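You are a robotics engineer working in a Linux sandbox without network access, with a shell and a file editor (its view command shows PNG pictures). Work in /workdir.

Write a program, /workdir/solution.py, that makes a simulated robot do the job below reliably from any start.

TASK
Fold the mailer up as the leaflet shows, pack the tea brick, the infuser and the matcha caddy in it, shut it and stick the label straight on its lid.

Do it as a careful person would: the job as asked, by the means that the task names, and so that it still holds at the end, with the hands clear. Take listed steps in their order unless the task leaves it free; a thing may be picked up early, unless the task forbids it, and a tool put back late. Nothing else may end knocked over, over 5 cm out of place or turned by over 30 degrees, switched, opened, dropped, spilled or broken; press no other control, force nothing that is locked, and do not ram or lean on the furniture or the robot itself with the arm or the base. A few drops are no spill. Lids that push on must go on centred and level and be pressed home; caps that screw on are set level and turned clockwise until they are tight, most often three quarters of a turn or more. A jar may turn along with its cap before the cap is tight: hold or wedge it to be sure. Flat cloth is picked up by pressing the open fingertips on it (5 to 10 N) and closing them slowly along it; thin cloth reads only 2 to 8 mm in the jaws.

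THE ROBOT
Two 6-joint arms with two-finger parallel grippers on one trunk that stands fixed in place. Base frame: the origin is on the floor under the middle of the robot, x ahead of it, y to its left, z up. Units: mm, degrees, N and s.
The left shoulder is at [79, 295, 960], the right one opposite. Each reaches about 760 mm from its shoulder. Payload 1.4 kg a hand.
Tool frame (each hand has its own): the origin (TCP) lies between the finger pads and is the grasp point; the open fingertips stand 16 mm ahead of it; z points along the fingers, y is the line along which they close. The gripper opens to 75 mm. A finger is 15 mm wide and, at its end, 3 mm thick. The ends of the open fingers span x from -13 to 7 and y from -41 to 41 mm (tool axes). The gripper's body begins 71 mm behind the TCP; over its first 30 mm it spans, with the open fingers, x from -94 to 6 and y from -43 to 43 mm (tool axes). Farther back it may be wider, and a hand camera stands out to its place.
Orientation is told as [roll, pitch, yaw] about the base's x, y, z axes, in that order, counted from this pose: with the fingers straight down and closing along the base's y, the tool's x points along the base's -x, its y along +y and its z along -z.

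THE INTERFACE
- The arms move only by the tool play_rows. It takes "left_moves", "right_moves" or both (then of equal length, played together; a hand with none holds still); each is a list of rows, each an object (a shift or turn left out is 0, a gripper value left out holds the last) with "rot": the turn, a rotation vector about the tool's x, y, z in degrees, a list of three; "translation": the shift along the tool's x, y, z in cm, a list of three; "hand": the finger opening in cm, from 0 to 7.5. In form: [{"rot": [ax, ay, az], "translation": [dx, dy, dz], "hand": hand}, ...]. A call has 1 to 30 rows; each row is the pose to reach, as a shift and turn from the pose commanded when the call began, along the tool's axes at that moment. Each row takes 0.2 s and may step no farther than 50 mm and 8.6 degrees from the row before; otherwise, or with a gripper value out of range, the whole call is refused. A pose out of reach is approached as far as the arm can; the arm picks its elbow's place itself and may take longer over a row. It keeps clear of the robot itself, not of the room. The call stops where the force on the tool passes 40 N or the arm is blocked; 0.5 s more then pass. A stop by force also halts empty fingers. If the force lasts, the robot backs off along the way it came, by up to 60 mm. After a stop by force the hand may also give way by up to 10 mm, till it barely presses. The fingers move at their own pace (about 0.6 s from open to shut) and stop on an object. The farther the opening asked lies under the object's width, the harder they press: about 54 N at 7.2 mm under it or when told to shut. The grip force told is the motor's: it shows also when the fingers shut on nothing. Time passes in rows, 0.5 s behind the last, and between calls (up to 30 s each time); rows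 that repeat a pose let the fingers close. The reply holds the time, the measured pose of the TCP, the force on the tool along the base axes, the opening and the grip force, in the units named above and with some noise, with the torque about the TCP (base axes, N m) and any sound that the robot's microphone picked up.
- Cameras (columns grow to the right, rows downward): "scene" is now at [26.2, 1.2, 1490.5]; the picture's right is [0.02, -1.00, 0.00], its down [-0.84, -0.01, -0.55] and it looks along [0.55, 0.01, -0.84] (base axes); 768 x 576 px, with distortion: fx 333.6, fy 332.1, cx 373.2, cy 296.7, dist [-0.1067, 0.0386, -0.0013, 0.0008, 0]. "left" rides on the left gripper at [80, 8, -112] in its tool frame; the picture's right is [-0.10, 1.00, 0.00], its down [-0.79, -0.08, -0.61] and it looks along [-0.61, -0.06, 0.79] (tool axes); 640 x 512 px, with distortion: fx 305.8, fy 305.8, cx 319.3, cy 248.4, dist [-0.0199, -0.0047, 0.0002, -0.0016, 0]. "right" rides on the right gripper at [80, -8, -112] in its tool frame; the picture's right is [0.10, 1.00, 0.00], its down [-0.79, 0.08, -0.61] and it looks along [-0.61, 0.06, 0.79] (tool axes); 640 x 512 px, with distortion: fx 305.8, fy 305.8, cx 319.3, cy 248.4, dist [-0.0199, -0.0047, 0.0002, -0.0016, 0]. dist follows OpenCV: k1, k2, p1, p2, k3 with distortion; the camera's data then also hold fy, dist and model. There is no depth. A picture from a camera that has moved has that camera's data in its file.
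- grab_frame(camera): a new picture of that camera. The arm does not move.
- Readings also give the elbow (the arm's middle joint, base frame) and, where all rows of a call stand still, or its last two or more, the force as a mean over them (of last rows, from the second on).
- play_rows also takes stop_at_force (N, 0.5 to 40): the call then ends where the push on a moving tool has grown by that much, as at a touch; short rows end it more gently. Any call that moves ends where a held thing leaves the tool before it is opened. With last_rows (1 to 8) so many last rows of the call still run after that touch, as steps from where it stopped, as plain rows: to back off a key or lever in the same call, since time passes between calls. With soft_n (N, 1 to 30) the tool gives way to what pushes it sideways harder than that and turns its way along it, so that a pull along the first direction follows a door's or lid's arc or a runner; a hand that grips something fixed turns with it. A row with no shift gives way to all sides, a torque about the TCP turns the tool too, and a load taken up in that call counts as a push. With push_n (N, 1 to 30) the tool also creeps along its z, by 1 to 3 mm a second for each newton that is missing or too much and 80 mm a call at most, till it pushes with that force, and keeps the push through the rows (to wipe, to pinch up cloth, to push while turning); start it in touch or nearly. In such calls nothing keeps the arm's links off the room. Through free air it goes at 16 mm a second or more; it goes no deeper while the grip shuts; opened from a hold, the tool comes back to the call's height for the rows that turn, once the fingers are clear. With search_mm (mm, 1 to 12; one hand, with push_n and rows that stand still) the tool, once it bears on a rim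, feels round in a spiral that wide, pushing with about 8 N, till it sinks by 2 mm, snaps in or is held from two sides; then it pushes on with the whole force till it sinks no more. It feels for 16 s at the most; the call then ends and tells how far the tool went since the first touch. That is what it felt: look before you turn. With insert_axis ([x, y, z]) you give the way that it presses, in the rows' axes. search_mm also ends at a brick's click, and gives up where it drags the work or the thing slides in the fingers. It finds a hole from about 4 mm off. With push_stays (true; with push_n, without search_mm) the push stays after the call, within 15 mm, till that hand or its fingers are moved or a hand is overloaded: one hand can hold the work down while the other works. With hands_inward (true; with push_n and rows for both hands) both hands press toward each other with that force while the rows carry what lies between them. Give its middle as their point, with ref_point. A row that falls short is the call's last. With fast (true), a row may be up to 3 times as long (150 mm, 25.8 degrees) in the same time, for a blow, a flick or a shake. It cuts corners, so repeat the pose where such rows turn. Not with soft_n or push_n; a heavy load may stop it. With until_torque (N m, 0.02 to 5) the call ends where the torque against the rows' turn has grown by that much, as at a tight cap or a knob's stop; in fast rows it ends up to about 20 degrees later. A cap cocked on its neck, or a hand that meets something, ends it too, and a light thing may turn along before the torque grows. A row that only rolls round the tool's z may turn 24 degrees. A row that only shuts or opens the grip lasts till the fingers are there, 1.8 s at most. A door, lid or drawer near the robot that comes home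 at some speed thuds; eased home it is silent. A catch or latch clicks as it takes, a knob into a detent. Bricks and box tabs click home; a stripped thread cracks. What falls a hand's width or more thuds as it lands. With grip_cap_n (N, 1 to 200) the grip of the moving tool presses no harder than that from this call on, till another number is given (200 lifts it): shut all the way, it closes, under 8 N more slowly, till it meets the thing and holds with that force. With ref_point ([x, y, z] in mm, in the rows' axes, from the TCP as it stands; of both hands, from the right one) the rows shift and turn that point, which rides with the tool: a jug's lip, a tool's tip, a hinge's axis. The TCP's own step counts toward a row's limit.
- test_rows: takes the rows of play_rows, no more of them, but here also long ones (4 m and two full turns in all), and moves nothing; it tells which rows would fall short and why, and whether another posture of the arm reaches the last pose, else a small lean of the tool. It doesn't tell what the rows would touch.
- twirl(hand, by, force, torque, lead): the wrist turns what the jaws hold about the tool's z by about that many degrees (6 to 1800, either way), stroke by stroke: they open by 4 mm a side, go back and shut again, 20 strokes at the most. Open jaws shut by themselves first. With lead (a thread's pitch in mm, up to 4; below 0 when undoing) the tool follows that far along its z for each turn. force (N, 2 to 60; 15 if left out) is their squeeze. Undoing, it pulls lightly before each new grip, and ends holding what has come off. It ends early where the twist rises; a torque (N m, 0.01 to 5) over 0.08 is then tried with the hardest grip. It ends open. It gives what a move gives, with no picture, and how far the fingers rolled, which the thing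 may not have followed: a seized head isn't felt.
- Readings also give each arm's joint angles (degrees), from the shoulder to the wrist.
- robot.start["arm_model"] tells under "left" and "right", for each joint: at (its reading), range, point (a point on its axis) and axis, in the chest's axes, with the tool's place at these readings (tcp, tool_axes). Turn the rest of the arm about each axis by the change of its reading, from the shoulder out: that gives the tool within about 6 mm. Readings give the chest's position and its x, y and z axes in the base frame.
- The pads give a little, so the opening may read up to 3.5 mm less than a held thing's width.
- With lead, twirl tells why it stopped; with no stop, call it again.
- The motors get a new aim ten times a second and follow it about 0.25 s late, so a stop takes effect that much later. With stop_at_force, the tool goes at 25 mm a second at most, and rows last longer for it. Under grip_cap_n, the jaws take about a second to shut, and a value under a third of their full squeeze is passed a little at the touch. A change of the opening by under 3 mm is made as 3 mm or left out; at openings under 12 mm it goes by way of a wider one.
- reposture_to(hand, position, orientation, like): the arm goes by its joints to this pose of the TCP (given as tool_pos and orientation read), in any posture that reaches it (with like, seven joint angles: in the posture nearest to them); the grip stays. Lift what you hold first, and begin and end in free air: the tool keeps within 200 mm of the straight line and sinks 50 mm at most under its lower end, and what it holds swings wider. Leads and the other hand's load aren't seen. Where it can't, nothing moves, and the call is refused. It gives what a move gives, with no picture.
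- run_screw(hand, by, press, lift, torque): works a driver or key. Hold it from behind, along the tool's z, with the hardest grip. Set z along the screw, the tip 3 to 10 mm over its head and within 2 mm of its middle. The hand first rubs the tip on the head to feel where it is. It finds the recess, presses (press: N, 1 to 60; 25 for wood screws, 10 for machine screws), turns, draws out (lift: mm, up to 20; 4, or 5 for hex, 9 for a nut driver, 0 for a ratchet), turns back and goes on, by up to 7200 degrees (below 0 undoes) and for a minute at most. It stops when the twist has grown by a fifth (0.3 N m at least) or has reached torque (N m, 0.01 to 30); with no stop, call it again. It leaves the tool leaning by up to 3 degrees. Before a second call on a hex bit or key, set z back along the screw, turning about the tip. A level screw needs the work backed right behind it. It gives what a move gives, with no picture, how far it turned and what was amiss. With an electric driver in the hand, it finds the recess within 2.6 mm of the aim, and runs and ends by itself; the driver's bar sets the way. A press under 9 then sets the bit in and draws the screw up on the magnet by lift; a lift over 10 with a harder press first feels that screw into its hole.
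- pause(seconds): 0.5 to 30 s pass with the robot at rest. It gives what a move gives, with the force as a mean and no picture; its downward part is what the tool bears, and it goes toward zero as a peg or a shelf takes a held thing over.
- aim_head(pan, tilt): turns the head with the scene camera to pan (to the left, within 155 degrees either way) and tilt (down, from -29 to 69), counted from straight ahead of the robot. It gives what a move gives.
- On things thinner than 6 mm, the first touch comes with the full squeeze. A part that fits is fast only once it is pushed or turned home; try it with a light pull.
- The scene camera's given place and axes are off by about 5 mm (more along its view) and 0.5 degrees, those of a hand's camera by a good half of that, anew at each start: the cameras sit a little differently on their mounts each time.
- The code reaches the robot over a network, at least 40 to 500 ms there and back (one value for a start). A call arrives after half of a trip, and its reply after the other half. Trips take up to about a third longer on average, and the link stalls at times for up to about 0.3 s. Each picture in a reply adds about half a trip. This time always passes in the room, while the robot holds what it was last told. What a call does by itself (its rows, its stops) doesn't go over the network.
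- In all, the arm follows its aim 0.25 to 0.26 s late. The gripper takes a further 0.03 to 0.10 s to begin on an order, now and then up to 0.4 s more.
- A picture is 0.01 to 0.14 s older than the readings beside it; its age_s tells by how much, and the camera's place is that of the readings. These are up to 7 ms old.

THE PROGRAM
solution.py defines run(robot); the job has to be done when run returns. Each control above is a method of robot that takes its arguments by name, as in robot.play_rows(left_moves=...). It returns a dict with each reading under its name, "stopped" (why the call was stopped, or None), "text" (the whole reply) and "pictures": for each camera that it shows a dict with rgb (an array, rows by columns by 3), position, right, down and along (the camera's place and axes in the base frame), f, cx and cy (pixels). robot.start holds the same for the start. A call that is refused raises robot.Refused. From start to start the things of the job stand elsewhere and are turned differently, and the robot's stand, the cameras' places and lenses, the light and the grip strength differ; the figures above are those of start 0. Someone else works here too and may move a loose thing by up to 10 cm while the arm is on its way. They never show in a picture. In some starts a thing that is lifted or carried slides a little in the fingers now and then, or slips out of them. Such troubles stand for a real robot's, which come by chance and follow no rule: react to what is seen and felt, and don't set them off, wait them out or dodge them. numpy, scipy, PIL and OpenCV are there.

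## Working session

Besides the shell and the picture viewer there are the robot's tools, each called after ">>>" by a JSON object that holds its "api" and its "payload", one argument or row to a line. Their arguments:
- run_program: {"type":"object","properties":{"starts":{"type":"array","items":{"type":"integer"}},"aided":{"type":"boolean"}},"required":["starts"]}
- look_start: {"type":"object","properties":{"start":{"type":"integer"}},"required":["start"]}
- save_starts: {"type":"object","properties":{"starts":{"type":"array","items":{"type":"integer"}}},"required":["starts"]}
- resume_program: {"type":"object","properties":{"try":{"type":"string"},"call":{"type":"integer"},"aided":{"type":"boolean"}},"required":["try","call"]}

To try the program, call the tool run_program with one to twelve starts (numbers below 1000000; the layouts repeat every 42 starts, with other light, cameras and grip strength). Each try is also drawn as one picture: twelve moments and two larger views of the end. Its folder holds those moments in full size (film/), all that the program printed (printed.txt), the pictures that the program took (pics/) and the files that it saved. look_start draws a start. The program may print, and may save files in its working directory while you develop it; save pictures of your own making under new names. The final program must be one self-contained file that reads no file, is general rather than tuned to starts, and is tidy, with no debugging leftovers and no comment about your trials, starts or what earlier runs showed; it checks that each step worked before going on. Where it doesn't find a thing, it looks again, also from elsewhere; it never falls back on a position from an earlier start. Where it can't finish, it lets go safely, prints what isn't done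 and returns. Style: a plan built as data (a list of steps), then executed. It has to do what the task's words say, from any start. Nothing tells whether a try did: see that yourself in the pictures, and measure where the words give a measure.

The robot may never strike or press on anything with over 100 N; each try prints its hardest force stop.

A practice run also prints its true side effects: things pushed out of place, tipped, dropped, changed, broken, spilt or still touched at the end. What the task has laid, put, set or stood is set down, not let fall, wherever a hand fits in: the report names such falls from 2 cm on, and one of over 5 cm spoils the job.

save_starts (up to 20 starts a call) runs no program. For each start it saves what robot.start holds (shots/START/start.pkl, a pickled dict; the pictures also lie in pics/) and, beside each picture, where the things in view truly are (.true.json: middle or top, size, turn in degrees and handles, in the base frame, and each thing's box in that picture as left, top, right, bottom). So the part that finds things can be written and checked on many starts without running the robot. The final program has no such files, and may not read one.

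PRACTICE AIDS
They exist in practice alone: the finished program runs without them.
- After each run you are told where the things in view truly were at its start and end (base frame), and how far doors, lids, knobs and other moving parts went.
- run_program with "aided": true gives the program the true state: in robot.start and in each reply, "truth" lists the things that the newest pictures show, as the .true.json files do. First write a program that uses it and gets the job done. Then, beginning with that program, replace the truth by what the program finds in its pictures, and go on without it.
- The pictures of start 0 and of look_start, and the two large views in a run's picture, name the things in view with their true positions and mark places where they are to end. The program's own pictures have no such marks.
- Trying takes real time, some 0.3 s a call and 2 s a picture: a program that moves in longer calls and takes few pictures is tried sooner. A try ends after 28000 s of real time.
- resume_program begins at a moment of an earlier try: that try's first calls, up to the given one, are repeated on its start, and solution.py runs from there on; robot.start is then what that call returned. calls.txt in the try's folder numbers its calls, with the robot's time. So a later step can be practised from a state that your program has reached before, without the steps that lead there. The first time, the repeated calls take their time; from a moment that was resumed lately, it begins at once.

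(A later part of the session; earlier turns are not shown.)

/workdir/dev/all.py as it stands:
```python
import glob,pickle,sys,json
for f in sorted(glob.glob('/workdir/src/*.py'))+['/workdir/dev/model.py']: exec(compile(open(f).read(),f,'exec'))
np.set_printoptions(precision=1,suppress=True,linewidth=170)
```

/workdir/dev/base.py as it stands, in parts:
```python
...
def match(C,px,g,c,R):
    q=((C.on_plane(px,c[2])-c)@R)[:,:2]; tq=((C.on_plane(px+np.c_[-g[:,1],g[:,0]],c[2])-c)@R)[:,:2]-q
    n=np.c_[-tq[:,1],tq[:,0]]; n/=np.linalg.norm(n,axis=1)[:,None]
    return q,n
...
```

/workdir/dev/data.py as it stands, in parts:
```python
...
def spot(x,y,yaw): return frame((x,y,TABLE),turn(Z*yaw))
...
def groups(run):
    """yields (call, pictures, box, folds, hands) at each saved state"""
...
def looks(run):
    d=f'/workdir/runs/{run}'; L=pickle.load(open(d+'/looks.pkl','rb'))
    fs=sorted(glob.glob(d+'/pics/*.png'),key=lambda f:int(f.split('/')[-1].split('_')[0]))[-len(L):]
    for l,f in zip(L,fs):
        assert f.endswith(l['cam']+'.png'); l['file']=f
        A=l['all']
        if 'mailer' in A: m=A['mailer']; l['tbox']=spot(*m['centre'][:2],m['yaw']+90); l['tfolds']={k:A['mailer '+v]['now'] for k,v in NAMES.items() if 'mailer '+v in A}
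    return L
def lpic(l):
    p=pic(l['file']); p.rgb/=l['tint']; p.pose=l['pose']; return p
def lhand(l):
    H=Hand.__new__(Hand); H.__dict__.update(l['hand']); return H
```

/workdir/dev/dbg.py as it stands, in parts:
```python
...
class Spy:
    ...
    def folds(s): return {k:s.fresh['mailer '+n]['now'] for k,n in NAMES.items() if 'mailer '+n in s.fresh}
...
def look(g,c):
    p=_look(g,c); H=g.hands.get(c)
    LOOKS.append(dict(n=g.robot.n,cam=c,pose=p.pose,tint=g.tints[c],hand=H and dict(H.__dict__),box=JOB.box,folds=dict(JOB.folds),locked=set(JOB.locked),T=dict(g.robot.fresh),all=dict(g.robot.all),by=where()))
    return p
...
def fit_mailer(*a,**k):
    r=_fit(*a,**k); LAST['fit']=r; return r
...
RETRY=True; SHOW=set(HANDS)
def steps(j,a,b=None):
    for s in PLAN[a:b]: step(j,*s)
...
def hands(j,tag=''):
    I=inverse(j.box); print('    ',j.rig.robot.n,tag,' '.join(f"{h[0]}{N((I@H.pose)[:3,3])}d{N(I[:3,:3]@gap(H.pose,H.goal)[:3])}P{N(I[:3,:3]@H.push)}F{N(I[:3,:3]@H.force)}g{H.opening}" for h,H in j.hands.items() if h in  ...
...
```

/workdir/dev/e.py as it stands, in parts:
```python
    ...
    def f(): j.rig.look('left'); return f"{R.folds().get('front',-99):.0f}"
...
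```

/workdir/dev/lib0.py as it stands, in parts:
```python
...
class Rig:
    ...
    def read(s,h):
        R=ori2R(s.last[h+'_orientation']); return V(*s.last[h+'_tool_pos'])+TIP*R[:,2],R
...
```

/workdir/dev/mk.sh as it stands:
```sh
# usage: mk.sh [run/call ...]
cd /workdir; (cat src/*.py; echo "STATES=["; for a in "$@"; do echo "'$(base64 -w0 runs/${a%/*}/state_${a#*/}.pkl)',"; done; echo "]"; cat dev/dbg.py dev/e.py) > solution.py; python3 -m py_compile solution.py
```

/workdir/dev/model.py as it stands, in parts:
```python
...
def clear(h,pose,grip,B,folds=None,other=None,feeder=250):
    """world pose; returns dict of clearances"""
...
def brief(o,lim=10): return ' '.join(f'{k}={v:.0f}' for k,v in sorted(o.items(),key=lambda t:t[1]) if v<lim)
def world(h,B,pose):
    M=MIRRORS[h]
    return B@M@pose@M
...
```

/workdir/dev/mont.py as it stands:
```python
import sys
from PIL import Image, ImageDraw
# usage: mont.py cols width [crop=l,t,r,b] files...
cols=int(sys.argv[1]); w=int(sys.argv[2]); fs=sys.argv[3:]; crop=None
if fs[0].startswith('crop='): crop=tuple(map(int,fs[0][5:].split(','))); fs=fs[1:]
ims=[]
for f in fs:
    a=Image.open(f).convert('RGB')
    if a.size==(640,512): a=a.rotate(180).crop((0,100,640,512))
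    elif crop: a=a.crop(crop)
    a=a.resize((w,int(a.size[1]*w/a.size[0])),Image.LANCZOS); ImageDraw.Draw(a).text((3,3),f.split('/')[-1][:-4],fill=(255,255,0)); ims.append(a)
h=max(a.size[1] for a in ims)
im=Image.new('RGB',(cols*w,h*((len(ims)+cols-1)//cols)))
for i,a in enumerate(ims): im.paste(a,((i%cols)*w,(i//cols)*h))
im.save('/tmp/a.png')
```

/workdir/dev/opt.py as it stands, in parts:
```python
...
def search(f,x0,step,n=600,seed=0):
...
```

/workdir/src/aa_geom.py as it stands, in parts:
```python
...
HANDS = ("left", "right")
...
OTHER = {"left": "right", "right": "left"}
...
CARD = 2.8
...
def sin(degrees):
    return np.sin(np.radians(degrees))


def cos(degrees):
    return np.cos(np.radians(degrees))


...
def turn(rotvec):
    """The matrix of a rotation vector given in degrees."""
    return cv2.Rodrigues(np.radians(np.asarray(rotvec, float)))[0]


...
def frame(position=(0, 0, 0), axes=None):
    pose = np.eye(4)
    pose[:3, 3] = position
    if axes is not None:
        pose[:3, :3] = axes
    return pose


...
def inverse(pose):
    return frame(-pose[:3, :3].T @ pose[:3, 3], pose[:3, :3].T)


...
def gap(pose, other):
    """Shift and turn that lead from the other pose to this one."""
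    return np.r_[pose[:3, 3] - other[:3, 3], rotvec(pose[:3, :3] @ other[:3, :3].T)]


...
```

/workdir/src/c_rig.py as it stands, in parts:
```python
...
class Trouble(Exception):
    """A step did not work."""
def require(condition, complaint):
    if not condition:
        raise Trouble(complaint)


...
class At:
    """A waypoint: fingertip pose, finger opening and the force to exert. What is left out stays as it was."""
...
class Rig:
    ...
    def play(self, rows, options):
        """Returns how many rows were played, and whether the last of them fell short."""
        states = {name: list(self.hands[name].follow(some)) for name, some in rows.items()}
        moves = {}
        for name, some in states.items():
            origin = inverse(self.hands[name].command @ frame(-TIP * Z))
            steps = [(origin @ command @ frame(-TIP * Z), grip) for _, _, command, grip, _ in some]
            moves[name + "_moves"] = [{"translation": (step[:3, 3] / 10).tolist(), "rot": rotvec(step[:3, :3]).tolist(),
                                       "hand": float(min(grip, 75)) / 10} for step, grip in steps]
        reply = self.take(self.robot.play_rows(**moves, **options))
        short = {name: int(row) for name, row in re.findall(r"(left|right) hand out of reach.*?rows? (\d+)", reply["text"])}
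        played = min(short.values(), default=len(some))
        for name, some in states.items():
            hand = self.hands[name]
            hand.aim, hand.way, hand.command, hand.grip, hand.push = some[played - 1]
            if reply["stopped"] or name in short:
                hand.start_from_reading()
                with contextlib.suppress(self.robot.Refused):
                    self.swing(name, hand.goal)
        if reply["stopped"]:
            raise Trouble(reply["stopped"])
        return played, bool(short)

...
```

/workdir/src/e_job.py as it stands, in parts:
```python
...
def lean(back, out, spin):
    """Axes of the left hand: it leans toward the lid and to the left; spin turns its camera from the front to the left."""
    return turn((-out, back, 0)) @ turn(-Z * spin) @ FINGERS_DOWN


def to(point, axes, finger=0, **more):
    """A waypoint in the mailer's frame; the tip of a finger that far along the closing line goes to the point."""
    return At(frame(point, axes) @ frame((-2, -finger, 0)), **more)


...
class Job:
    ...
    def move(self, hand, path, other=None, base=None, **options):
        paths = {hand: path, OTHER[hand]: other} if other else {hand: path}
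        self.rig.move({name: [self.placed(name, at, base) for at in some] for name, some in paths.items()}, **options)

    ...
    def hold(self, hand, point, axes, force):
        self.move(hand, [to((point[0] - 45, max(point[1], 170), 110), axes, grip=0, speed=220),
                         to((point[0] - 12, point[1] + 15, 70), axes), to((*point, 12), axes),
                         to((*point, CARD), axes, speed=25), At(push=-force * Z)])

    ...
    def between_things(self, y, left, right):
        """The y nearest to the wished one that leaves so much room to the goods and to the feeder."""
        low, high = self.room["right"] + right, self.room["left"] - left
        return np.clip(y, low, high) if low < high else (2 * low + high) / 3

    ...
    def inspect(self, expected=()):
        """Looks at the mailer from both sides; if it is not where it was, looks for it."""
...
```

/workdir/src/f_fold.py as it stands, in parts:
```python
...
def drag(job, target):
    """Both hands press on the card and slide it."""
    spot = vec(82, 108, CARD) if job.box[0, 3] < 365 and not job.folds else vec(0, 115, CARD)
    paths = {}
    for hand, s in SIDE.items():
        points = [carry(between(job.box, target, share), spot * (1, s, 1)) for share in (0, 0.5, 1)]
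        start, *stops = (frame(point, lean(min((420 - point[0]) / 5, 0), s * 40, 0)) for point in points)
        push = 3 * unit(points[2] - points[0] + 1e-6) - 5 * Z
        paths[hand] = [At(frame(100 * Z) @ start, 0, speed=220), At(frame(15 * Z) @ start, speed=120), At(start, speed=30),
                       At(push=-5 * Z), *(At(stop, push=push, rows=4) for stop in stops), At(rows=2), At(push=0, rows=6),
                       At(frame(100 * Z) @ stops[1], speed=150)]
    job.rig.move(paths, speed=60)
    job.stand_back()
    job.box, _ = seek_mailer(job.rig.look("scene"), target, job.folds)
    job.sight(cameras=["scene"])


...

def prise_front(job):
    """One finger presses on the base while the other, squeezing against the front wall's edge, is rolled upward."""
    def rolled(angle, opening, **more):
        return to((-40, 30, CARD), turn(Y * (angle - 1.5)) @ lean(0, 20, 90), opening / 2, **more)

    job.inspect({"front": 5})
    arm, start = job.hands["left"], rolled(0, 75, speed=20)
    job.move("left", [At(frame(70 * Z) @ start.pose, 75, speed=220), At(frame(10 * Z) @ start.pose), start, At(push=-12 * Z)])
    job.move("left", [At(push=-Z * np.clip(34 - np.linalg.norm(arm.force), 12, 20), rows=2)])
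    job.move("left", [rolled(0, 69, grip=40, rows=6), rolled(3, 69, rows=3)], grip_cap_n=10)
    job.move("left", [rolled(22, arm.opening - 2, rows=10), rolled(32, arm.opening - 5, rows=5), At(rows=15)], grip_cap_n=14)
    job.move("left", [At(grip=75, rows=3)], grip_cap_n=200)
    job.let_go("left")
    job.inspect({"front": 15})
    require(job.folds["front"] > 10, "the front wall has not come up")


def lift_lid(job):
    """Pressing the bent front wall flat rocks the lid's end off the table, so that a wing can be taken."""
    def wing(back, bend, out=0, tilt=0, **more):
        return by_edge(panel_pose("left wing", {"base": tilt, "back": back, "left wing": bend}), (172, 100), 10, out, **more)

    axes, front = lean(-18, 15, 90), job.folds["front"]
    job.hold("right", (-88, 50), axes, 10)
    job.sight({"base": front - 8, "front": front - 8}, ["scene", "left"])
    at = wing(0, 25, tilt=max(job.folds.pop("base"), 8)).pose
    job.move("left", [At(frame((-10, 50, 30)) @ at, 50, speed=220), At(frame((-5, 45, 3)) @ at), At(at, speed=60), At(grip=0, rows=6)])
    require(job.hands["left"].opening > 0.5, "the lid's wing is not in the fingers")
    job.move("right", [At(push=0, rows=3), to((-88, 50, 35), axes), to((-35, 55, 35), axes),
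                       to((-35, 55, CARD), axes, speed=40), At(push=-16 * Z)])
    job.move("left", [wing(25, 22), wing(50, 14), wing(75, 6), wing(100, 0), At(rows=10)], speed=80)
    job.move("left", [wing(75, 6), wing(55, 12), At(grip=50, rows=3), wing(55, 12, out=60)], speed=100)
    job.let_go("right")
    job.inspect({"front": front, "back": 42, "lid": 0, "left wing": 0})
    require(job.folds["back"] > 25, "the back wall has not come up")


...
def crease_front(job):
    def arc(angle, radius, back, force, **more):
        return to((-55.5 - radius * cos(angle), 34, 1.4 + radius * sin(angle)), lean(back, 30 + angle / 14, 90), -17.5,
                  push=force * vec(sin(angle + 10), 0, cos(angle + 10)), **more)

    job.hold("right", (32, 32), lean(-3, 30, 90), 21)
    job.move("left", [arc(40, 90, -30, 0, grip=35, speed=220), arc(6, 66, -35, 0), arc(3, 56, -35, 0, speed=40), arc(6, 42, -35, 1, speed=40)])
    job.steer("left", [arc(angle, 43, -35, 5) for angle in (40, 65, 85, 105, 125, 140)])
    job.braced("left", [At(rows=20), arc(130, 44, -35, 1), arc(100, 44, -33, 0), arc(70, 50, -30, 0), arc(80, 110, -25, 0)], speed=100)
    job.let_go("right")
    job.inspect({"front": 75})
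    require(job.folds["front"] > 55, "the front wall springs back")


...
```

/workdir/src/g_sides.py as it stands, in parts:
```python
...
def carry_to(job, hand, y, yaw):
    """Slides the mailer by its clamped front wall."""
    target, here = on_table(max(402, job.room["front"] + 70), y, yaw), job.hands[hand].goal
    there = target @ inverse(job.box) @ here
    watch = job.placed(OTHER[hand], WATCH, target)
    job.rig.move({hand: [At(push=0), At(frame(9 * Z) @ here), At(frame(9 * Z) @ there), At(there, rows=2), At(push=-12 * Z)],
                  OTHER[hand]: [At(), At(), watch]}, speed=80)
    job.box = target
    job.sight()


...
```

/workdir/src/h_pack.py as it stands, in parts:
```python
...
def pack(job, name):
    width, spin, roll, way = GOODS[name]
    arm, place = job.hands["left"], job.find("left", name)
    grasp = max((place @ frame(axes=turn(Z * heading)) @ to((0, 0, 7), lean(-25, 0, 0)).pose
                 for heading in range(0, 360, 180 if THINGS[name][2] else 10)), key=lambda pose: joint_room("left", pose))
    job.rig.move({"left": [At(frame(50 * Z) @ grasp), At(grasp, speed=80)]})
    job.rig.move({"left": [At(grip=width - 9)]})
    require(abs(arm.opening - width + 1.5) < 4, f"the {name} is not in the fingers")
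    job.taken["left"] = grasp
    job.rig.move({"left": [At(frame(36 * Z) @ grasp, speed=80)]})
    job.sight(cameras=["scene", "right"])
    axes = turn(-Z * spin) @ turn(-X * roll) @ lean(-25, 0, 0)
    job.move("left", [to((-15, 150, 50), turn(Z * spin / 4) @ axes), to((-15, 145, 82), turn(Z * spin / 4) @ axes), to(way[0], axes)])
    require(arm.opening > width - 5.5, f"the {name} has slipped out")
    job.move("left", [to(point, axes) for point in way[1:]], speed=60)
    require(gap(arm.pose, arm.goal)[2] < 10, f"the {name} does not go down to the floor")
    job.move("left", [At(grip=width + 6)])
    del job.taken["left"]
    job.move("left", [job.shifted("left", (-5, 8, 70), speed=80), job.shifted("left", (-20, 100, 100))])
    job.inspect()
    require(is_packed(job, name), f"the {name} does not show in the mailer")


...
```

View /tmp/a.png

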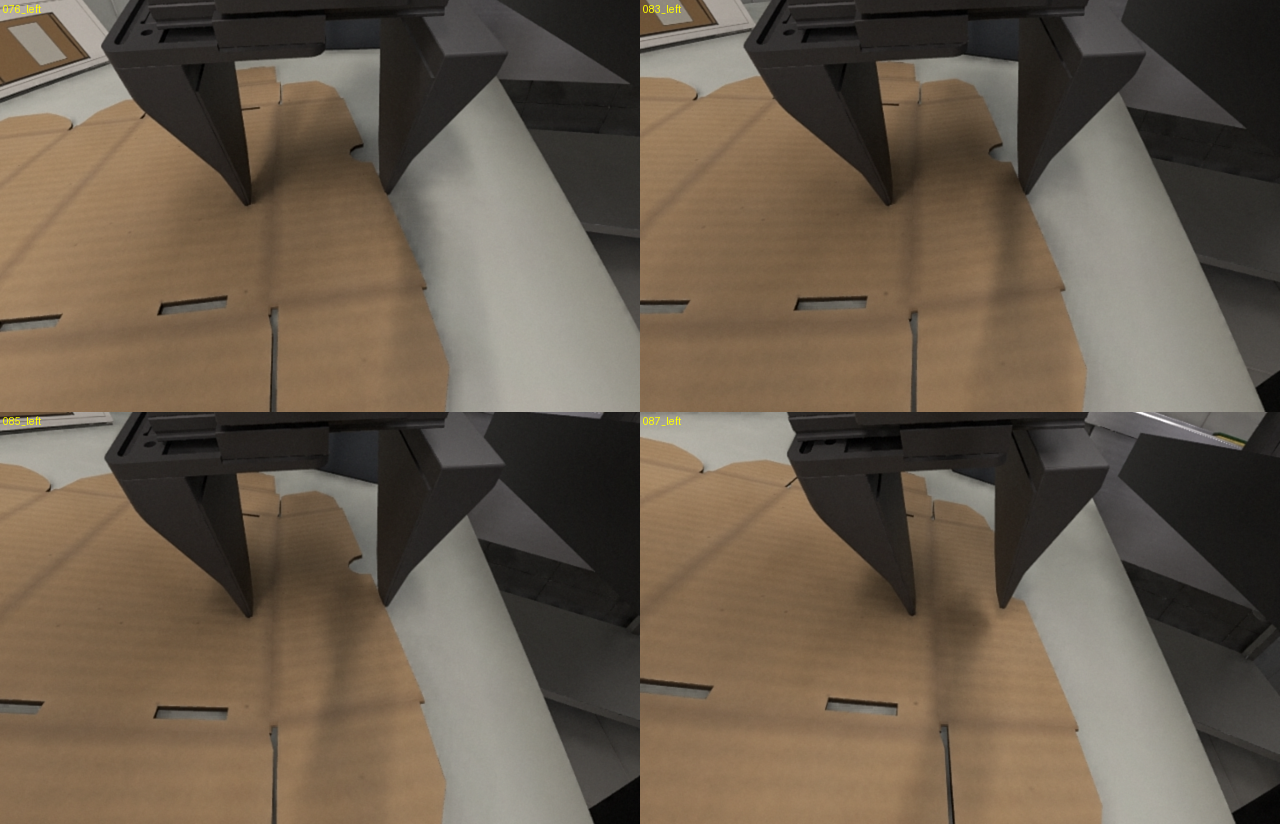

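```bash
cd /workdir && cat > dev/t26.py <<'EOF'
exec(open('/workdir/dev/data.py').read())
def arc(angle, radius, back, force, **more):
    return to((-55.5 - radius * cos(angle), 34, 1.4 + radius * sin(angle)), lean(back, 30 + angle / 14, 90), -17.5)
for b in ((412,88,20),(433,99,14),(418,34,22),(423,1,17),(430,-60,20)):
    B=spot(*b); oth=(world('right',B,to((32,32,CARD),lean(-3,30,90)).pose),0)
    print(b,[brief(clear('left',B@arc(*a).pose,35,B,None,oth),25) for a in ((40,90,-30,0),(6,66,-35,0),(3,56,-35,0))])
EOF
python3 dev/t26.py; ls runs/080_start6/film; python3 - <<'EOF'
exec(open('/workdir/dev/data.py').read())
L=looks('080_start6'); print([l['file'].split('/')[-1] for l in L if l['n'] in (105,106,107,146,147,148)])
os.system('python3 /workdir/dev/mont.py 3 520 crop=150,130,620,480 '+' '.join(l['file'] for l in L if l['n'] in (105,106,107,146,147,148)))
EOF
```

```text
(412, 88, 20) ['plate=9 J3=21', 'plate=2 J3=20', 'plate=6 J3=21']
(433, 99, 14) ['J3=18', 'J3=16 plate=18', 'J3=17 plate=22']
(418, 34, 22) ['plate=10', 'plate=5', 'plate=10']
(423, 1, 17) ['', 'plate=11', 'plate=14']
(430, -60, 20) ['', 'plate=14', 'plate=18']
00_0s.png
01_18s.png
02_36s.png
03_53s.png
04_73s.png
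05_93s.png
06_105s.png
07_131s.png
08_165s.png
09_182s.png
10_227s.png
11_261s.png
['127_scene.png', '128_left.png', '129_right.png', '172_scene.png', '173_left.png', '174_right.png']
```

View /tmp/a.png

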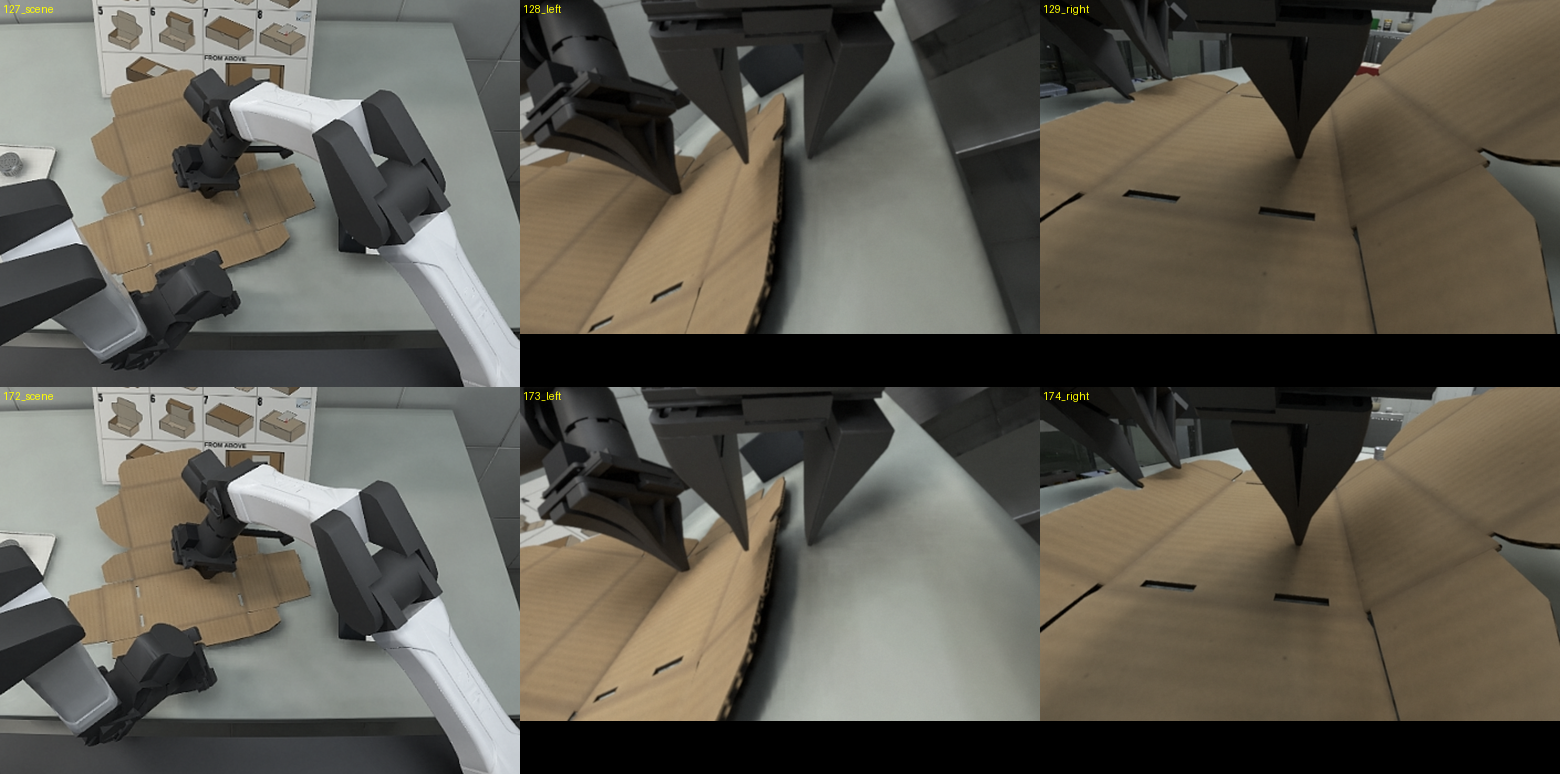

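```bash
cd /workdir && cat > dev/v4.py <<'EOF'
# fingertip error (true - believed, box frame) from the hand cameras; usage: v4.py substring runs...
exec(open('/workdir/dev/data.py').read())
for run in sys.argv[2:]:
    o=[]
    for l in looks(run):
        if l['cam']=='scene' or not re.search(sys.argv[1],l['by']) or 'tbox' not in l: continue
        p=lpic(l); H=lhand(l); f,u,sh=fit_mailer([p],l['box'],l['tfolds'],{p:(10,10,10,3,3,3)})
        tip=f[p]@inverse(p.pose)@H.pose; I=inverse(l['box']); e=gap(I@tip,I@H.pose)
        print(run[4:],l['n'],l['cam'][0],l['by'][-22:],(I@H.pose)[:3,3].round(),f'{sh[0]:.2f}',e[:3],e[3:],np.sqrt(np.diag(u[p]))[:3].max().round(1))
EOF
python3 dev/v4.py '^$|carry_to|lift_lid$' 080_start6 080_start5 080_start9
```

```text
start6 62 l  [ 69. 187. 127.] 0.91 [0.4 0.5 0.5] [-0.1  0.1  0.1] 0.5
start6 63 r  [ -44. -195.  123.] 0.86 [ 0.5 -1.2  0.8] [-0.   0.2 -0.2] 0.7
start6 86 l lift_lid [ 69. 186. 123.] 0.47 [ 7.2 -1.5  0.2] [-0.1  1.8 -1.2] 2.0
start6 106 l  [-104.   33.   14.] 0.66 [-3.8  1.6  0.4] [0.  0.  0.1] 5.6
start6 107 r  [ 33. -34.   6.] 0.84 [-2.4 -0.8 -0.4] [0.2 0.2 0.1] 0.6
start6 134 l  [  6. 191. 127.] 0.79 [0.2 0.2 0.9] [0.2 0.2 0. ] 0.6
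start6 135 r  [ -59. -188.  178.] 0.88 [-0.  -0.4  0.9] [0.  0.2 0.1] 1.4
start6 147 l  [-107.   39.   15.] 0.65 [-2.7  0.   0.1] [-0.1  0.1  0.5] 5.4
start6 148 r  [ 27. -36.   6.] 0.91 [-1.5 -1.3 -0.5] [0.1 0.3 0.3] 0.4
start5 67 l  [ 94. 178. 123.] 0.92 [-0.1  0.3  0.7] [-0.  -0.2  0.1] 0.5
start5 68 r  [ -53. -192.  124.] 0.89 [-0.3 -0.9  0.3] [-0.  -0.1 -0.1] 0.7
start5 90 l  [100. 176. 125.] 0.93 [ 0.1  0.8 -0.2] [-0.  -0.   0.2] 0.5
start5 91 r  [ -51. -192.  127.] 0.84 [ 0.1 -1.1 -0.3] [ 0.  -0.  -0.2] 0.8
start5 114 l lift_lid [ 94. 174. 128.] 0.58 [ 2.3 -1.5 -0.3] [-0.3  1.4 -1. ] 1.5
start5 170 l fold_side>carry_to [ -9. 199. 126.] 0.95 [0.4 2.2 2. ] [ 0.2  0.3 -0.3] 0.7
start5 171 r fold_side>carry_to [-56. -38.  20.] 0.72 [-0.   5.3  2.8] [0.2 0.  0.1] 0.7
start5 189 l  [-14.  89.  73.] 0.84 [-3.5  2.1 -0.2] [ 0.4 -0.2  1. ] 0.7
start5 190 r  [-56. -36.  20.] 0.73 [0.4 2.7 2.5] [-0.  -0.1  0.5] 0.7
start5 205 l fold_side>carry_to [-10. 200. 126.] 0.98 [-0.7  3.7 -0.9] [-0.2  0.1 -0.2] 0.9
start5 206 r fold_side>carry_to [-56. -36.  21.] 0.74 [0.6 7.8 3.2] [0.1 0.  0.2] 0.9
start5 224 l  [-13.  88.  73.] 0.81 [-1.3 -0.2 -1. ] [ 0.2 -0.1 -0.5] 0.8
start5 225 r  [-55. -32.  21.] 0.72 [-1.   1.6  2.5] [ 0.  -0.3 -0.5] 0.7
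start5 240 l fold_side>carry_to [-10. 198. 126.] 1.00 [-1.5  2.6  0.5] [-0.   0.1  0.2] 0.8
start5 241 r fold_side>carry_to [-57. -36.  21.] 0.68 [1.5 4.4 2.6] [ 0.1 -0.1  0.2] 0.7
start5 259 l  [-13.  90.  73.] 0.88 [-3.4  1.1  0.1] [-0.1  0.2  0.4] 0.7
start5 260 r  [-56. -36.  21.] 0.72 [-0.   6.1  1.7] [ 0.2 -0.3 -0.1] 0.9
start9 63 l lift_lid [ 41. 193. 126.] 0.54 [ 5.8 -0.5 -2.7] [ 0.7  3.5 -0.2] 0.8
start9 118 l fold_side>carry_to [ -9. 199. 126.] 0.96 [1.2 3.9 1.2] [0.2 0.3 0. ] 0.7
start9 119 r fold_side>carry_to [-58. -38.  18.] 0.74 [2.5 7.1 1.9] [0.3 0.1 0. ] 1.4
start9 137 l  [-13.  91.  72.] 0.82 [-2.6  0.5 -0.5] [ 0.1 -0.1  0.8] 0.7
start9 138 r  [-56. -35.  18.] 0.76 [0.4 5.3 1.9] [0.6 0.2 0.3] 2.8
start9 153 l fold_side>carry_to [-10. 201. 127.] 0.95 [ 2.4  2.3 -1.4] [-0.1 -0.  -0.3] 1.1
start9 154 r fold_side>carry_to [-59. -37.  18.] 0.77 [3.2 2.4 3.7] [-0.3  0.1  0.1] 1.2
start9 172 l  [-11.  89.  74.] 0.86 [ 0.1 -1.6 -1.2] [ 0.1 -0.2 -0.5] 0.7
start9 173 r  [-56. -35.  18.] 0.74 [-0.1  2.1  2.7] [ 0.1  0.  -0.5] 1.4
start9 188 l fold_side>carry_to [-11. 199. 127.] 0.99 [ 4.6  3.3 -1.6] [-0.2  0.  -0.3] 0.8
start9 189 r fold_side>carry_to [-60. -37.  18.] 0.72 [4.6 5.7 2.3] [ 0.1 -0.1 -0.3] 2.3
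start9 207 l  [-12.  90.  74.] 0.87 [-6.3  2.3 -0.6] [-0.1  0.2  1.1] 0.7
start9 208 r  [-54. -34.  18.] 0.78 [-1.3  7.3  0.9] [ 0.8 -0.   0.2] 2.1
```

```bash
cd /workdir && cat > dev/sub.py <<'EOF'
def sub(f,*pairs):
    import glob
    f=glob.glob(f'/workdir/src/{f}*')[0] if '/' not in f else '/workdir/'+f; s=open(f).read()
    for a,b in zip(pairs[::2],pairs[1::2]):
        assert s.count(a)==1,(s.count(a),a); s=s.replace(a,b)
    open(f,'w').write(s)
def func(f,text):
    """replaces the function or method that text defines"""
    import glob,re
    f=glob.glob(f'/workdir/src/{f}*')[0]; s=open(f).read(); text=text.strip('\n'); ind,name=re.match(r'( *)def (\w+)',text).groups()
    m=re.search(rf'^{ind}def {name}\(.*\n(?:(?:{ind} .*)?\n)*',s,re.M); old=m.group(0); tail=len(old)-len(old.rstrip('\n'))
    open(f,'w').write(s[:m.start()]+text+'\n'*tail+s[m.end():])
EOF
python3 - <<'EOF'
exec(open('/workdir/dev/sub.py').read())
sub('c_rig','''            hand.aim, hand.way, hand.command, hand.grip, hand.push = some[played - 1]
            if reply''','''            hand.aim, hand.way, hand.command, hand.grip, hand.push = some[played - 1]
        for name, hand in self.hands.items():
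            if reply''')
func('e_job','''
    def sight(self, expected=(), cameras=HANDS):
        """Measures where the mailer lies and how far its creases are folded, starting from the expected angles."""
        self.folds.update(expected)
        pictures = [self.rig.look(camera) for camera in ("scene", *cameras)]
        spreads = {"box": (15, 15, 6), **{name: 12 for name in self.folds if name not in self.locked}}
        spreads.update({picture: (1, 1, 1, 0.25, 0.25, 0.25) for picture in pictures})
        found, _, shares = fit_mailer(pictures, self.box, self.folds, spreads)
        require(np.mean(shares) > 0.5, "the mailer does not look as it should")
        self.box, self.folds = found["box"], {name: found[name] for name in self.folds}
''')
s=open('/workdir/src/f_fold.py').read().replace('cameras=["scene"]','cameras=()').replace('["scene", "left"]','["left"]'); open('/workdir/src/f_fold.py','w').write(s)
sub('g_sides','    job.sight()\n','    job.sight(cameras=[OTHER[hand]])\n')
sub('h_pack','["scene", "right"]','["right"]','    job.sight()\n','    job.sight(cameras=[hand])\n')
sub('i_label','["scene", "left"]','["left"]')
func('f_fold','''
def prise_front(job):
    """One finger presses on the base while the other, squeezing against the front wall's edge, is rolled upward.

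    The edge soon slips off, but each stroke leaves it higher and gives the next a better hold."""
    def rolled(angle, opening, **more):
        return to((-40, 30, CARD), turn(Y * (angle - 1.5)) @ lean(0, 15, 90), opening / 2, **more)

    job.inspect({"front": job.folds.get("front", 5)})
    arm, start = job.hands["left"], rolled(0, 75, speed=20)
    above = At(frame(45 * Z) @ start.pose, 75, speed=220)
    for _ in range(6):
        if job.folds["front"] > 19:
            return
        job.move("left", [above, At(frame(10 * Z) @ start.pose), start, At(push=-9 * Z)])
        job.move("left", [At(push=-Z * np.clip(29 - np.linalg.norm(arm.force), 9, 18), rows=2)])
        job.move("left", [rolled(0, 69, grip=55, rows=6)], grip_cap_n=9)
        job.move("left", [rolled(11, 66, rows=3), rolled(20, 63, rows=12), rolled(38, 58, rows=6), At(rows=15)])
        job.move("left", [rolled(5, 60, push=-4 * Z), At(push=0), At(grip=75, rows=3), above], grip_cap_n=200)
        job.sight({"front": job.folds["front"] + 6})
    raise Trouble("the front wall has not come up")
''')
sub('f_fold','arc(6, 66, -35, 0), arc(3, 56, -35, 0, speed=40), arc(6, 42, -35, 1, speed=40)])','arc(10, 68, -35, 0),\n                      arc(low, 56, -35, 0, speed=30), arc(low + 6, 42, -35, 1, speed=40)])',
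 '    job.hold("right", (32, 32)','    low = job.folds["front"] / 2 - 1\n    job.hold("right", (32, 32)')
EOF
cat > dev/e.py <<'EOF'
def go(j):
    global RETRY; RETRY=False; SHOW.discard('right')
    if j.rig.robot.n<60: return steps(j,4,8)
    PEEK.extend([('crease_',['scene']),('roll_side',['scene','right'])]); steps(j,9,10)
EOF
sh dev/mk.sh 080_start3/46 080_start0/51 080_start9/109
```

```text
(no output)
```

>>> {"api": "resume_program", "payload": {
  "try": "080_start3",
  "call": 46,
  "aided": true
}}

```text
start 3: the program ran to its end; ended at 161 s after 58 calls; force stops 0; side effects: none; picture: runs/083_start3/film.png
truly, at the start (base frame, mm): mailer middle [284.0, -55.0, 741.0], turned -71.0 degrees; tea brick middle [408.0, 300.0, 755.0], turned 76.0 degrees; mailer inside top [288.0, -54.0, 743.0], turned -71.0 degrees; infuser middle [328.0, 322.0, 757.0], turned 72.0 degrees; matcha caddy middle [482.0, 267.0, 757.0], turned 72.0 degrees; label middle [299.0, -394.0, 815.0], turned -84.0 degrees; mailer right outer wall middle [324.0, -169.0, 741.0], turned to -0.0 degrees (shut 90.0, open 0.0); mailer right wall top middle [334.0, -198.0, 741.0], turned to 0.0 degrees (shut 90.0, open 0.0); mailer right back ear middle [399.0, -136.0, 741.0], turned to 0.0 degrees (shut 90.0, open 0.0); mailer right front ear middle [245.0, -190.0, 741.0], turned to -0.0 degrees (shut 90.0, open 0.0); mailer back wall middle [363.0, -27.0, 741.0], turned to -0.0 degrees (shut 90.0, open 0.0); mailer front wall middle [206.0, -82.0, 741.0], turned to 0.0 degrees (shut 90.0, open 0.0); mailer right inner wall middle [344.0, -227.0, 741.0], turned to 0.0 degrees (shut 90.0, open 0.0); mailer right lid wing middle [474.0, -97.0, 741.0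], turned to 0.0 degrees (shut 90.0, open 0.0); mailer lid middle [439.0, -1.0, 741.0], turned to -0.0 degrees (shut 90.0, open 0.0); mailer left outer wall middle [244.0, 59.0, 741.0], turned to -0.0 degrees (shut 90.0, open 0.0)
truly, at the end (base frame, mm): mailer middle [381.0, -31.0, 742.0], turned -69.0 degrees; tea brick middle [408.0, 300.0, 755.0], turned 76.0 degrees; mailer inside top [385.0, -29.0, 743.0], turned -69.0 degrees; infuser middle [328.0, 322.0, 757.0], turned 72.0 degrees; matcha caddy middle [482.0, 267.0, 757.0], turned 72.0 degrees; label middle [299.0, -394.0, 815.0], turned -84.0 degrees; mailer front wall middle [306.0, -60.0, 753.0], turned to 25.2 degrees (shut 90.0, open 0.0); mailer right front ear middle [348.0, -166.0, 753.0], turned to 0.0 degrees (shut 90.0, open 0.0); mailer left front ear middle [266.0, 47.0, 753.0], turned to 0.2 degrees (shut 90.0, open 0.0); mailer left outer wall middle [338.0, 82.0, 742.0], turned to 0.0 degrees (shut 90.0, open 0.0); mailer right outer wall middle [425.0, -144.0, 742.0], turned to 0.2 degrees (shut 90.0, open 0.0); mailer left wall top middle [327.0, 111.0, 742.0], turned to 0.0 degrees (shut 90.0, open 0.0); mailer right wall top middle [436.0, -173.0, 742.0], turned to -0.0 degrees (shut 90.0, open 0.0); mailer right inner wall middle [446.0, -201.0, 742.0], turned to -0.0 degrees (shut 90.0, open 0.0); mailer left inner wall middle [316.0, 139.0, 742.0], turned to -0.0 degrees (shut 90.0, open 0.0); mailer back wall middle [459.0, -1.0, 742.0], turned to -0.0 degrees (shut 90.0, open 0.0)
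truly, parts that move: mailer right outer wall turns from 90 (shut) to 0 (open) degrees: -0 at the start, -0 to 0.2 on the way, 0.2 at the end; mailer right wall top turns from 90 (shut) to 0 (open) degrees: 0 at the start, 0 to 0 on the way, -0 at the end; mailer right back ear turns from 90 (shut) to 0 (open) degrees: 0 at the start, 0 to 0 on the way, 0 at the end; mailer right front ear turns from 90 (shut) to 0 (open) degrees: -0 at the start, -0 to -0 on the way, 0 at the end; mailer back wall turns from 90 (shut) to 0 (open) degrees: -0 at the start, -0 to -0 on the way, -0 at the end; mailer front wall turns from 90 (shut) to 0 (open) degrees: 0 at the start, 0 to 59.5 on the way, 25.2 at the end; mailer right inner wall turns from 90 (shut) to 0 (open) degrees: 0 at the start, 0 to 0 on the way, -0 at the end; mailer right lid wing turns from 90 (shut) to 0 (open) degrees: 0 at the start, 0 to 0 on the way, 0 at the end
```

>>> {"api": "resume_program", "payload": {
  "try": "080_start9",
  "call": 109,
  "aided": true
}}

```text
start 9: the program ran to its end; ended at 255 s after 55 calls; force stops 0; side effects: to box front is still touched; picture: runs/084_start9/film.png
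truly, at the start (base frame, mm): mailer middle [401.0, 38.0, 741.0], turned -87.0 degrees; tea brick middle [457.0, 336.0, 755.0], turned -79.0 degrees; mailer inside top [405.0, 38.0, 743.0], turned -87.0 degrees; infuser middle [538.0, 350.0, 757.0], turned -83.0 degrees; matcha caddy middle [376.0, 334.0, 757.0], turned -83.0 degrees; label middle [418.0, -314.0, 815.0], turned -117.0 degrees; mailer right front ear middle [326.0, -81.0, 741.0], turned to -0.0 degrees (shut 90.0, open 0.0); mailer front wall middle [318.0, 33.0, 741.0], turned to 0.0 degrees (shut 90.0, open 0.0); mailer right outer wall middle [408.0, -83.0, 741.0], turned to -0.0 degrees (shut 90.0, open 0.0); mailer right wall top middle [410.0, -114.0, 741.0], turned to 0.0 degrees (shut 90.0, open 0.0); mailer right inner wall middle [411.0, -144.0, 741.0], turned to 0.0 degrees (shut 90.0, open 0.0); mailer left front ear middle [313.0, 147.0, 741.0], turned to -0.0 degrees (shut 90.0, open 0.0); mailer left inner wall middle [390.0, 220.0, 741.0], turned to 0.0 degrees (shut 90.0, open 0.0); mailer left wall top middle [392.0, 189.0, 741.0], turned to 0.0 degrees (shut 90.0, open 0.0); mailer right back ear middle [489.0, -72.0, 741.0], turned to 0.0 degrees (shut 90.0, open 0.0); mailer left outer wall middle [394.0, 158.0, 741.0], turned to -0.0 degrees (shut 90.0, open 0.0)
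truly, at the end (base frame, mm): mailer middle [401.0, -32.0, 742.0], turned -89.0 degrees; tea brick middle [457.0, 336.0, 755.0], turned -79.0 degrees; mailer inside top [405.0, -32.0, 743.0], turned -89.0 degrees; infuser middle [538.0, 350.0, 757.0], turned -83.0 degrees; matcha caddy middle [376.0, 334.0, 757.0], turned -83.0 degrees; label middle [418.0, -314.0, 815.0], turned -117.0 degrees; mailer left inner wall middle [399.0, 67.0, 797.0], turned to 65.2 degrees (shut 90.0, open 0.0); mailer front wall middle [346.0, -34.0, 769.0], turned to 89.3 degrees (shut 90.0, open 0.0); mailer left wall top middle [398.0, 94.0, 788.0], turned to 50.3 degrees (shut 90.0, open 0.0); mailer left front ear middle [368.0, 57.0, 768.0], turned to 88.6 degrees (shut 90.0, open 0.0); mailer left outer wall middle [399.0, 78.0, 763.0], turned to 51.5 degrees (shut 90.0, open 0.0); mailer right front ear middle [347.0, -148.0, 768.0], turned to -2.6 degrees (shut 90.0, open 0.0); mailer left back ear middle [432.0, 59.0, 769.0], turned to 88.5 degrees (shut 90.0, open 0.0); mailer left lid wing middle [459.0, 71.0, 851.0], turned to 7.5 degrees (shut 90.0, open 0.0); mailer right outer wall middle [404.0, -153.0, 742.0], turned to 0.2 degrees (shut 90.0, open 0.0); mailer back wall middle [459.0, -31.0, 769.0], turned to 86.2 degrees (shut 90.0, open 0.0)
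truly, parts that move: mailer right front ear turns from 90 (shut) to 0 (open) degrees: -0 at the start, -14.8 to 1.1 on the way, -2.6 at the end; mailer front wall turns from 90 (shut) to 0 (open) degrees: 0 at the start, 0 to 141.8 on the way, 89.3 at the end; mailer right outer wall turns from 90 (shut) to 0 (open) degrees: -0 at the start, -0.2 to 1.8 on the way, 0.2 at the end; mailer right wall top turns from 90 (shut) to 0 (open) degrees: 0 at the start, 0 to 1.9 on the way, 1.2 at the end; mailer right inner wall turns from 90 (shut) to 0 (open) degrees: 0 at the start, 0 to 0 on the way, 0 at the end; mailer left front ear turns from 90 (shut) to 0 (open) degrees: -0 at the start, -14.8 to 153.4 on the way, 88.6 at the end; mailer left inner wall turns from 90 (shut) to 0 (open) degrees: 0 at the start, 0 to 111.2 on the way, 65.2 at the end; mailer left wall top turns from 90 (shut) to 0 (open) degrees: 0 at the start, 0 to 98.1 on the way, 50.3 at the end
```

```bash
cd /workdir; cat runs/083*/log.txt runs/084*/log.txt| cut -c1-200
```

```text
[46] t=65 prise_front
  50 sight (79,87,84) (374,-30,22) d(5,1,0) f=1 
  59 sight (56,96,83) (372,-30,22) d(4,2,0) f=0 
  68 sight (56,96,82) (374,-31,22) d(5,2,0) f=2 
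  77 sight (56,96,82) (377,-31,22) d(5,1,0) f=3 
  86 sight (55,94,79) (382,-29,22) d(5,2,1) f=17 
  95 sight (54,94,77) (386,-29,21) d(5,2,0) f=25 
[95] t=156 lift_lid
   NOTE 96 ['right hand out of reach, approached as far as the arm can: row 10 (row 10: the arm would meet the other arm; short by 10.0 mm and 0.0 degrees)']
   REFUSED reposture_to it found no way there; nothing moved
   NOTE 97 ['right hand out of reach, approached as far as the arm can: row 1 (row 1: the arm would meet the other arm; short by 39.0 mm and 1.0 degrees)']
   REFUSED reposture_to it found no way there; nothing moved
   NOTE 98 ['right hand out of reach, approached as far as the arm can: row 1 (row 1: the arm would meet the other arm; short by 46.0 mm and 1.0 degrees)']
   REFUSED reposture_to it found no way there; nothing moved
TROUBLE 98 [('lift_lid', 'job.hold("right", (-88, 50), axes, 10)'), ('hold', 'self.move(hand, [to((point[0] - 45, max(point[1], 170), 110)')]
     101 after l(-81,32,45)d(1,3,-2)F(0,-1,-1)g75.0 f=25 box(-5,-2,0)
STOP 101 a pose is out of reach
[109] t=188 fold_side left
  113 sight (87,91,88) (423,2,17) d(0,0,0) f=67/69 b=95 l=-1 lw=5/8 lbe=-36 rbe=-35? 
  118 sight (86,92) (403,-31,2) d(1,-1,0) f=88 b=93 l=-1 lw=8 lbe=-36? rbe=-35 
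     121 crease_back_ear l(37,59,15)d(4,0,3)F(-2,3,2)g0.0 f=89 b=86 lbe=158 lw=8 box(-1,1,0)
     123 crease_back_ear l(-19,96,84)d(-2,-1,3)F(-2,1,-3)g0.0 f=89 b=86 lbe=91 lw=8 box(-1,1,0)
     125 crease_front_ear l(-50,63,21)d(-4,2,-2)F(-4,4,1)g35.9 f=89 b=86 lfe=145 lbe=91 lw=8 box(0,1,0)
     127 crease_front_ear l(-47,60,21)d(-1,4,-2)F(-1,2,1)g21.1 f=89 b=86 lfe=153 lbe=91 lw=8 box(0,1,0)
     129 crease_front_ear l(-46,69,81)d(-1,1,0)F(5,-3,-3)g45.0 f=89 b=86 lfe=89 lbe=91 lw=8 box(0,1,0)
     132 roll_side l(-20,233,45)d(-2,0,0)F(-2,-1,4)g0.0 f=89 b=86 lfe=89 rbe=-35 box(0,1,0)
     135 roll_side l(-22,228,19)d(-4,1,-2)F(1,1,4)g0.0 f=70 b=86 lfe=89 rbe=-34 box(-4,0,0)
     138 roll_side l(-19,196,20)d(-1,3,-2)F(1,2,-4)g0.0 f=90 b=86 lfe=89 lbe=91 lo=10 lt=6 li=6 rbe=-30 box(-2,-1,-1)
     141 roll_side l(-6,83,24)d(2,-2,3)F(-1,1,4)g31.5 f=89 b=86 lfe=89 lbe=90 lo=89 lt=98 li=53 lw=8 box(-2,-1,-1)
     144 roll_side l(-6,85,24)d(2,0,3)F(-3,2,6)g17.7 f=89 b=86 lfe=90 lbe=90 lo=90 lt=81 li=84 lw=8 box(-2,-1,-1)
   NOTE 145 ["left hand out of reach, approached as far as the arm can: row 1 (row 1: the arm can't take that pose from this posture; short by 0.0 mm and 4.0 degree"]
     149 roll_side l(-6,88,25)d(2,3,4)F(2,-1,7)g8.6 f=89 b=86 lfe=90 lbe=90 lo=90 lt=69 li=111 lw=8 box(-2,-1,-1)
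     152 roll_side l(-8,87,21)d(-4,-1,6)F(-3,-1,22)g8.4 f=89 b=86 lfe=90 lbe=90 lo=90 lt=69 li=111 lw=8 box(-2,-1,-1)
     155 roll_side l(-5,88,25)d(1,-1,9)F(1,-2,4)g8.4 f=89 b=86 lfe=90 lbe=90 lo=90 lt=69 li=111 lw=8 box(-1,-1,-1)
     158 roll_side l(-4,85,25)d(2,-4,8)F(2,-1,2)g30.6 f=89 b=86 lfe=89 lbe=89 lo=88 lt=68 li=91 lw=8 box(-1,-1,-1)
     161 roll_side l(-13,90,73)d(1,1,0)F(0,1,-3)g30.4 f=89 b=86 lfe=89 lbe=88 lo=52 lt=50 li=65 lw=8 box(-2,-1,-1)
TROUBLE 161 [('fold_side', 'roll_side(job, hand)'), ('roll_side', 'require("click" in job.rig.heard, f"the {hand} wall\'s tabs h')]
     164 after l(-13,90,73)d(1,1,0)F(0,1,-3)g30.4 f=89 b=86 lfe=89 lbe=88 lo=52 lt=50 li=65 lw=8 box(-2,-1,-1)
STOP 164 the left wall's tabs have not clicked home
```

```bash
cd /workdir && for f in $(grep -il "click" runs/0[2-6]*/log.txt runs/0[2-6]*/printed.txt); do echo "== $f"; grep -i -B2 -A1 click $f | cut -c1-250 | head -9; done | tail -60
```

```text
== runs/048_start1/log.txt
173 start [91.1, 85.6, 90.4, 68.7, 109.6] tab [85.3  2.9] hand [-0.3 86.6 24.8] [-1.   1.6 -0.2] 10.0 5.1
175 (18, 3) [91.1, 85.6, 90.2, 68.9, 109.6] tab [85.5  2.9] hand [-1.6 86.6 21.8] [ 1.2 -1.9  6.2] 10.0 4.7
   NOTE 176 ['heard: click, click']
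177 (14, 5) [91.1, 86.0, 89.7, 80.2, 100.1] tab [86.9  1.7] hand [-2.1 88.  14.8] [0.2 0.1 5.2] 9.5 2.2
== runs/050_start1/log.txt
138 loose [91.4, 76.4, 90.0, 69.0, 110.6] tab [86.6  2.9] hand [-6.9 85.3 28.7] [ 5.3 -7.4 -7.8] 9.9 8.9
140 slid [91.3, 77.7, 89.7, 78.9, 101.5] tab [87.   1.8] hand [-7.3 85.6 17.9] [-3.2  1.3 14. ] 10.0 9.5
   NOTE 141 ['heard: click, click']
Traceback (most recent call last):
== runs/052_start1/log.txt
    ~~~~~~^^^^^^^^^^^^^^^^^^^^^^^^
  File "solution.py", line 773, in side
    raise Trouble("no click")
<run_path>.Trouble: no click

== runs/053_start1/log.txt
   NOTE 137 ["left hand out of reach, approached as far as the arm can: row 1 (row 1: the arm can't take that pose from this posture; short by 0.0 mm and 3.0 degrees)"]
138 loose [89.2, 86.2, 90.2, 74.7, 105.5] tab [86.9  2.3] hand [-4.5 88.2 25.5] [ 0.9 -0.5  0.1] 9.4 8.7
   NOTE 139 ['heard: click, click']
140 slid [89.2, 88.0, 89.6, 82.0, 98.4] tab [87.   1.5] hand [-5.4 88.8 12.1] [-2.   0.2 15. ] 9.4 9.6
--
   NOTE 172 ["right hand out of reach, approached as far as the arm can: row 1 (row 1: the arm can't take that pose from this posture; short by 0.0 mm and 3.0 degrees)"]
173 loose [87.9, 88.9, 90.3, 72.4, 107.8] tab [-87.    2.5] hand [ -3.9 -89.2  24.4] [ 0.1 -0.7  0.7] 8.5 53.9
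   NOTE 174 ['heard: click, click']
175 slid [87.9, 88.9, 89.6, 81.4, 99.0] tab [-87.    1.6] hand [ -4.4 -90.   15.4] [-0.7  0.3 15.7] 9.5 10.1
```

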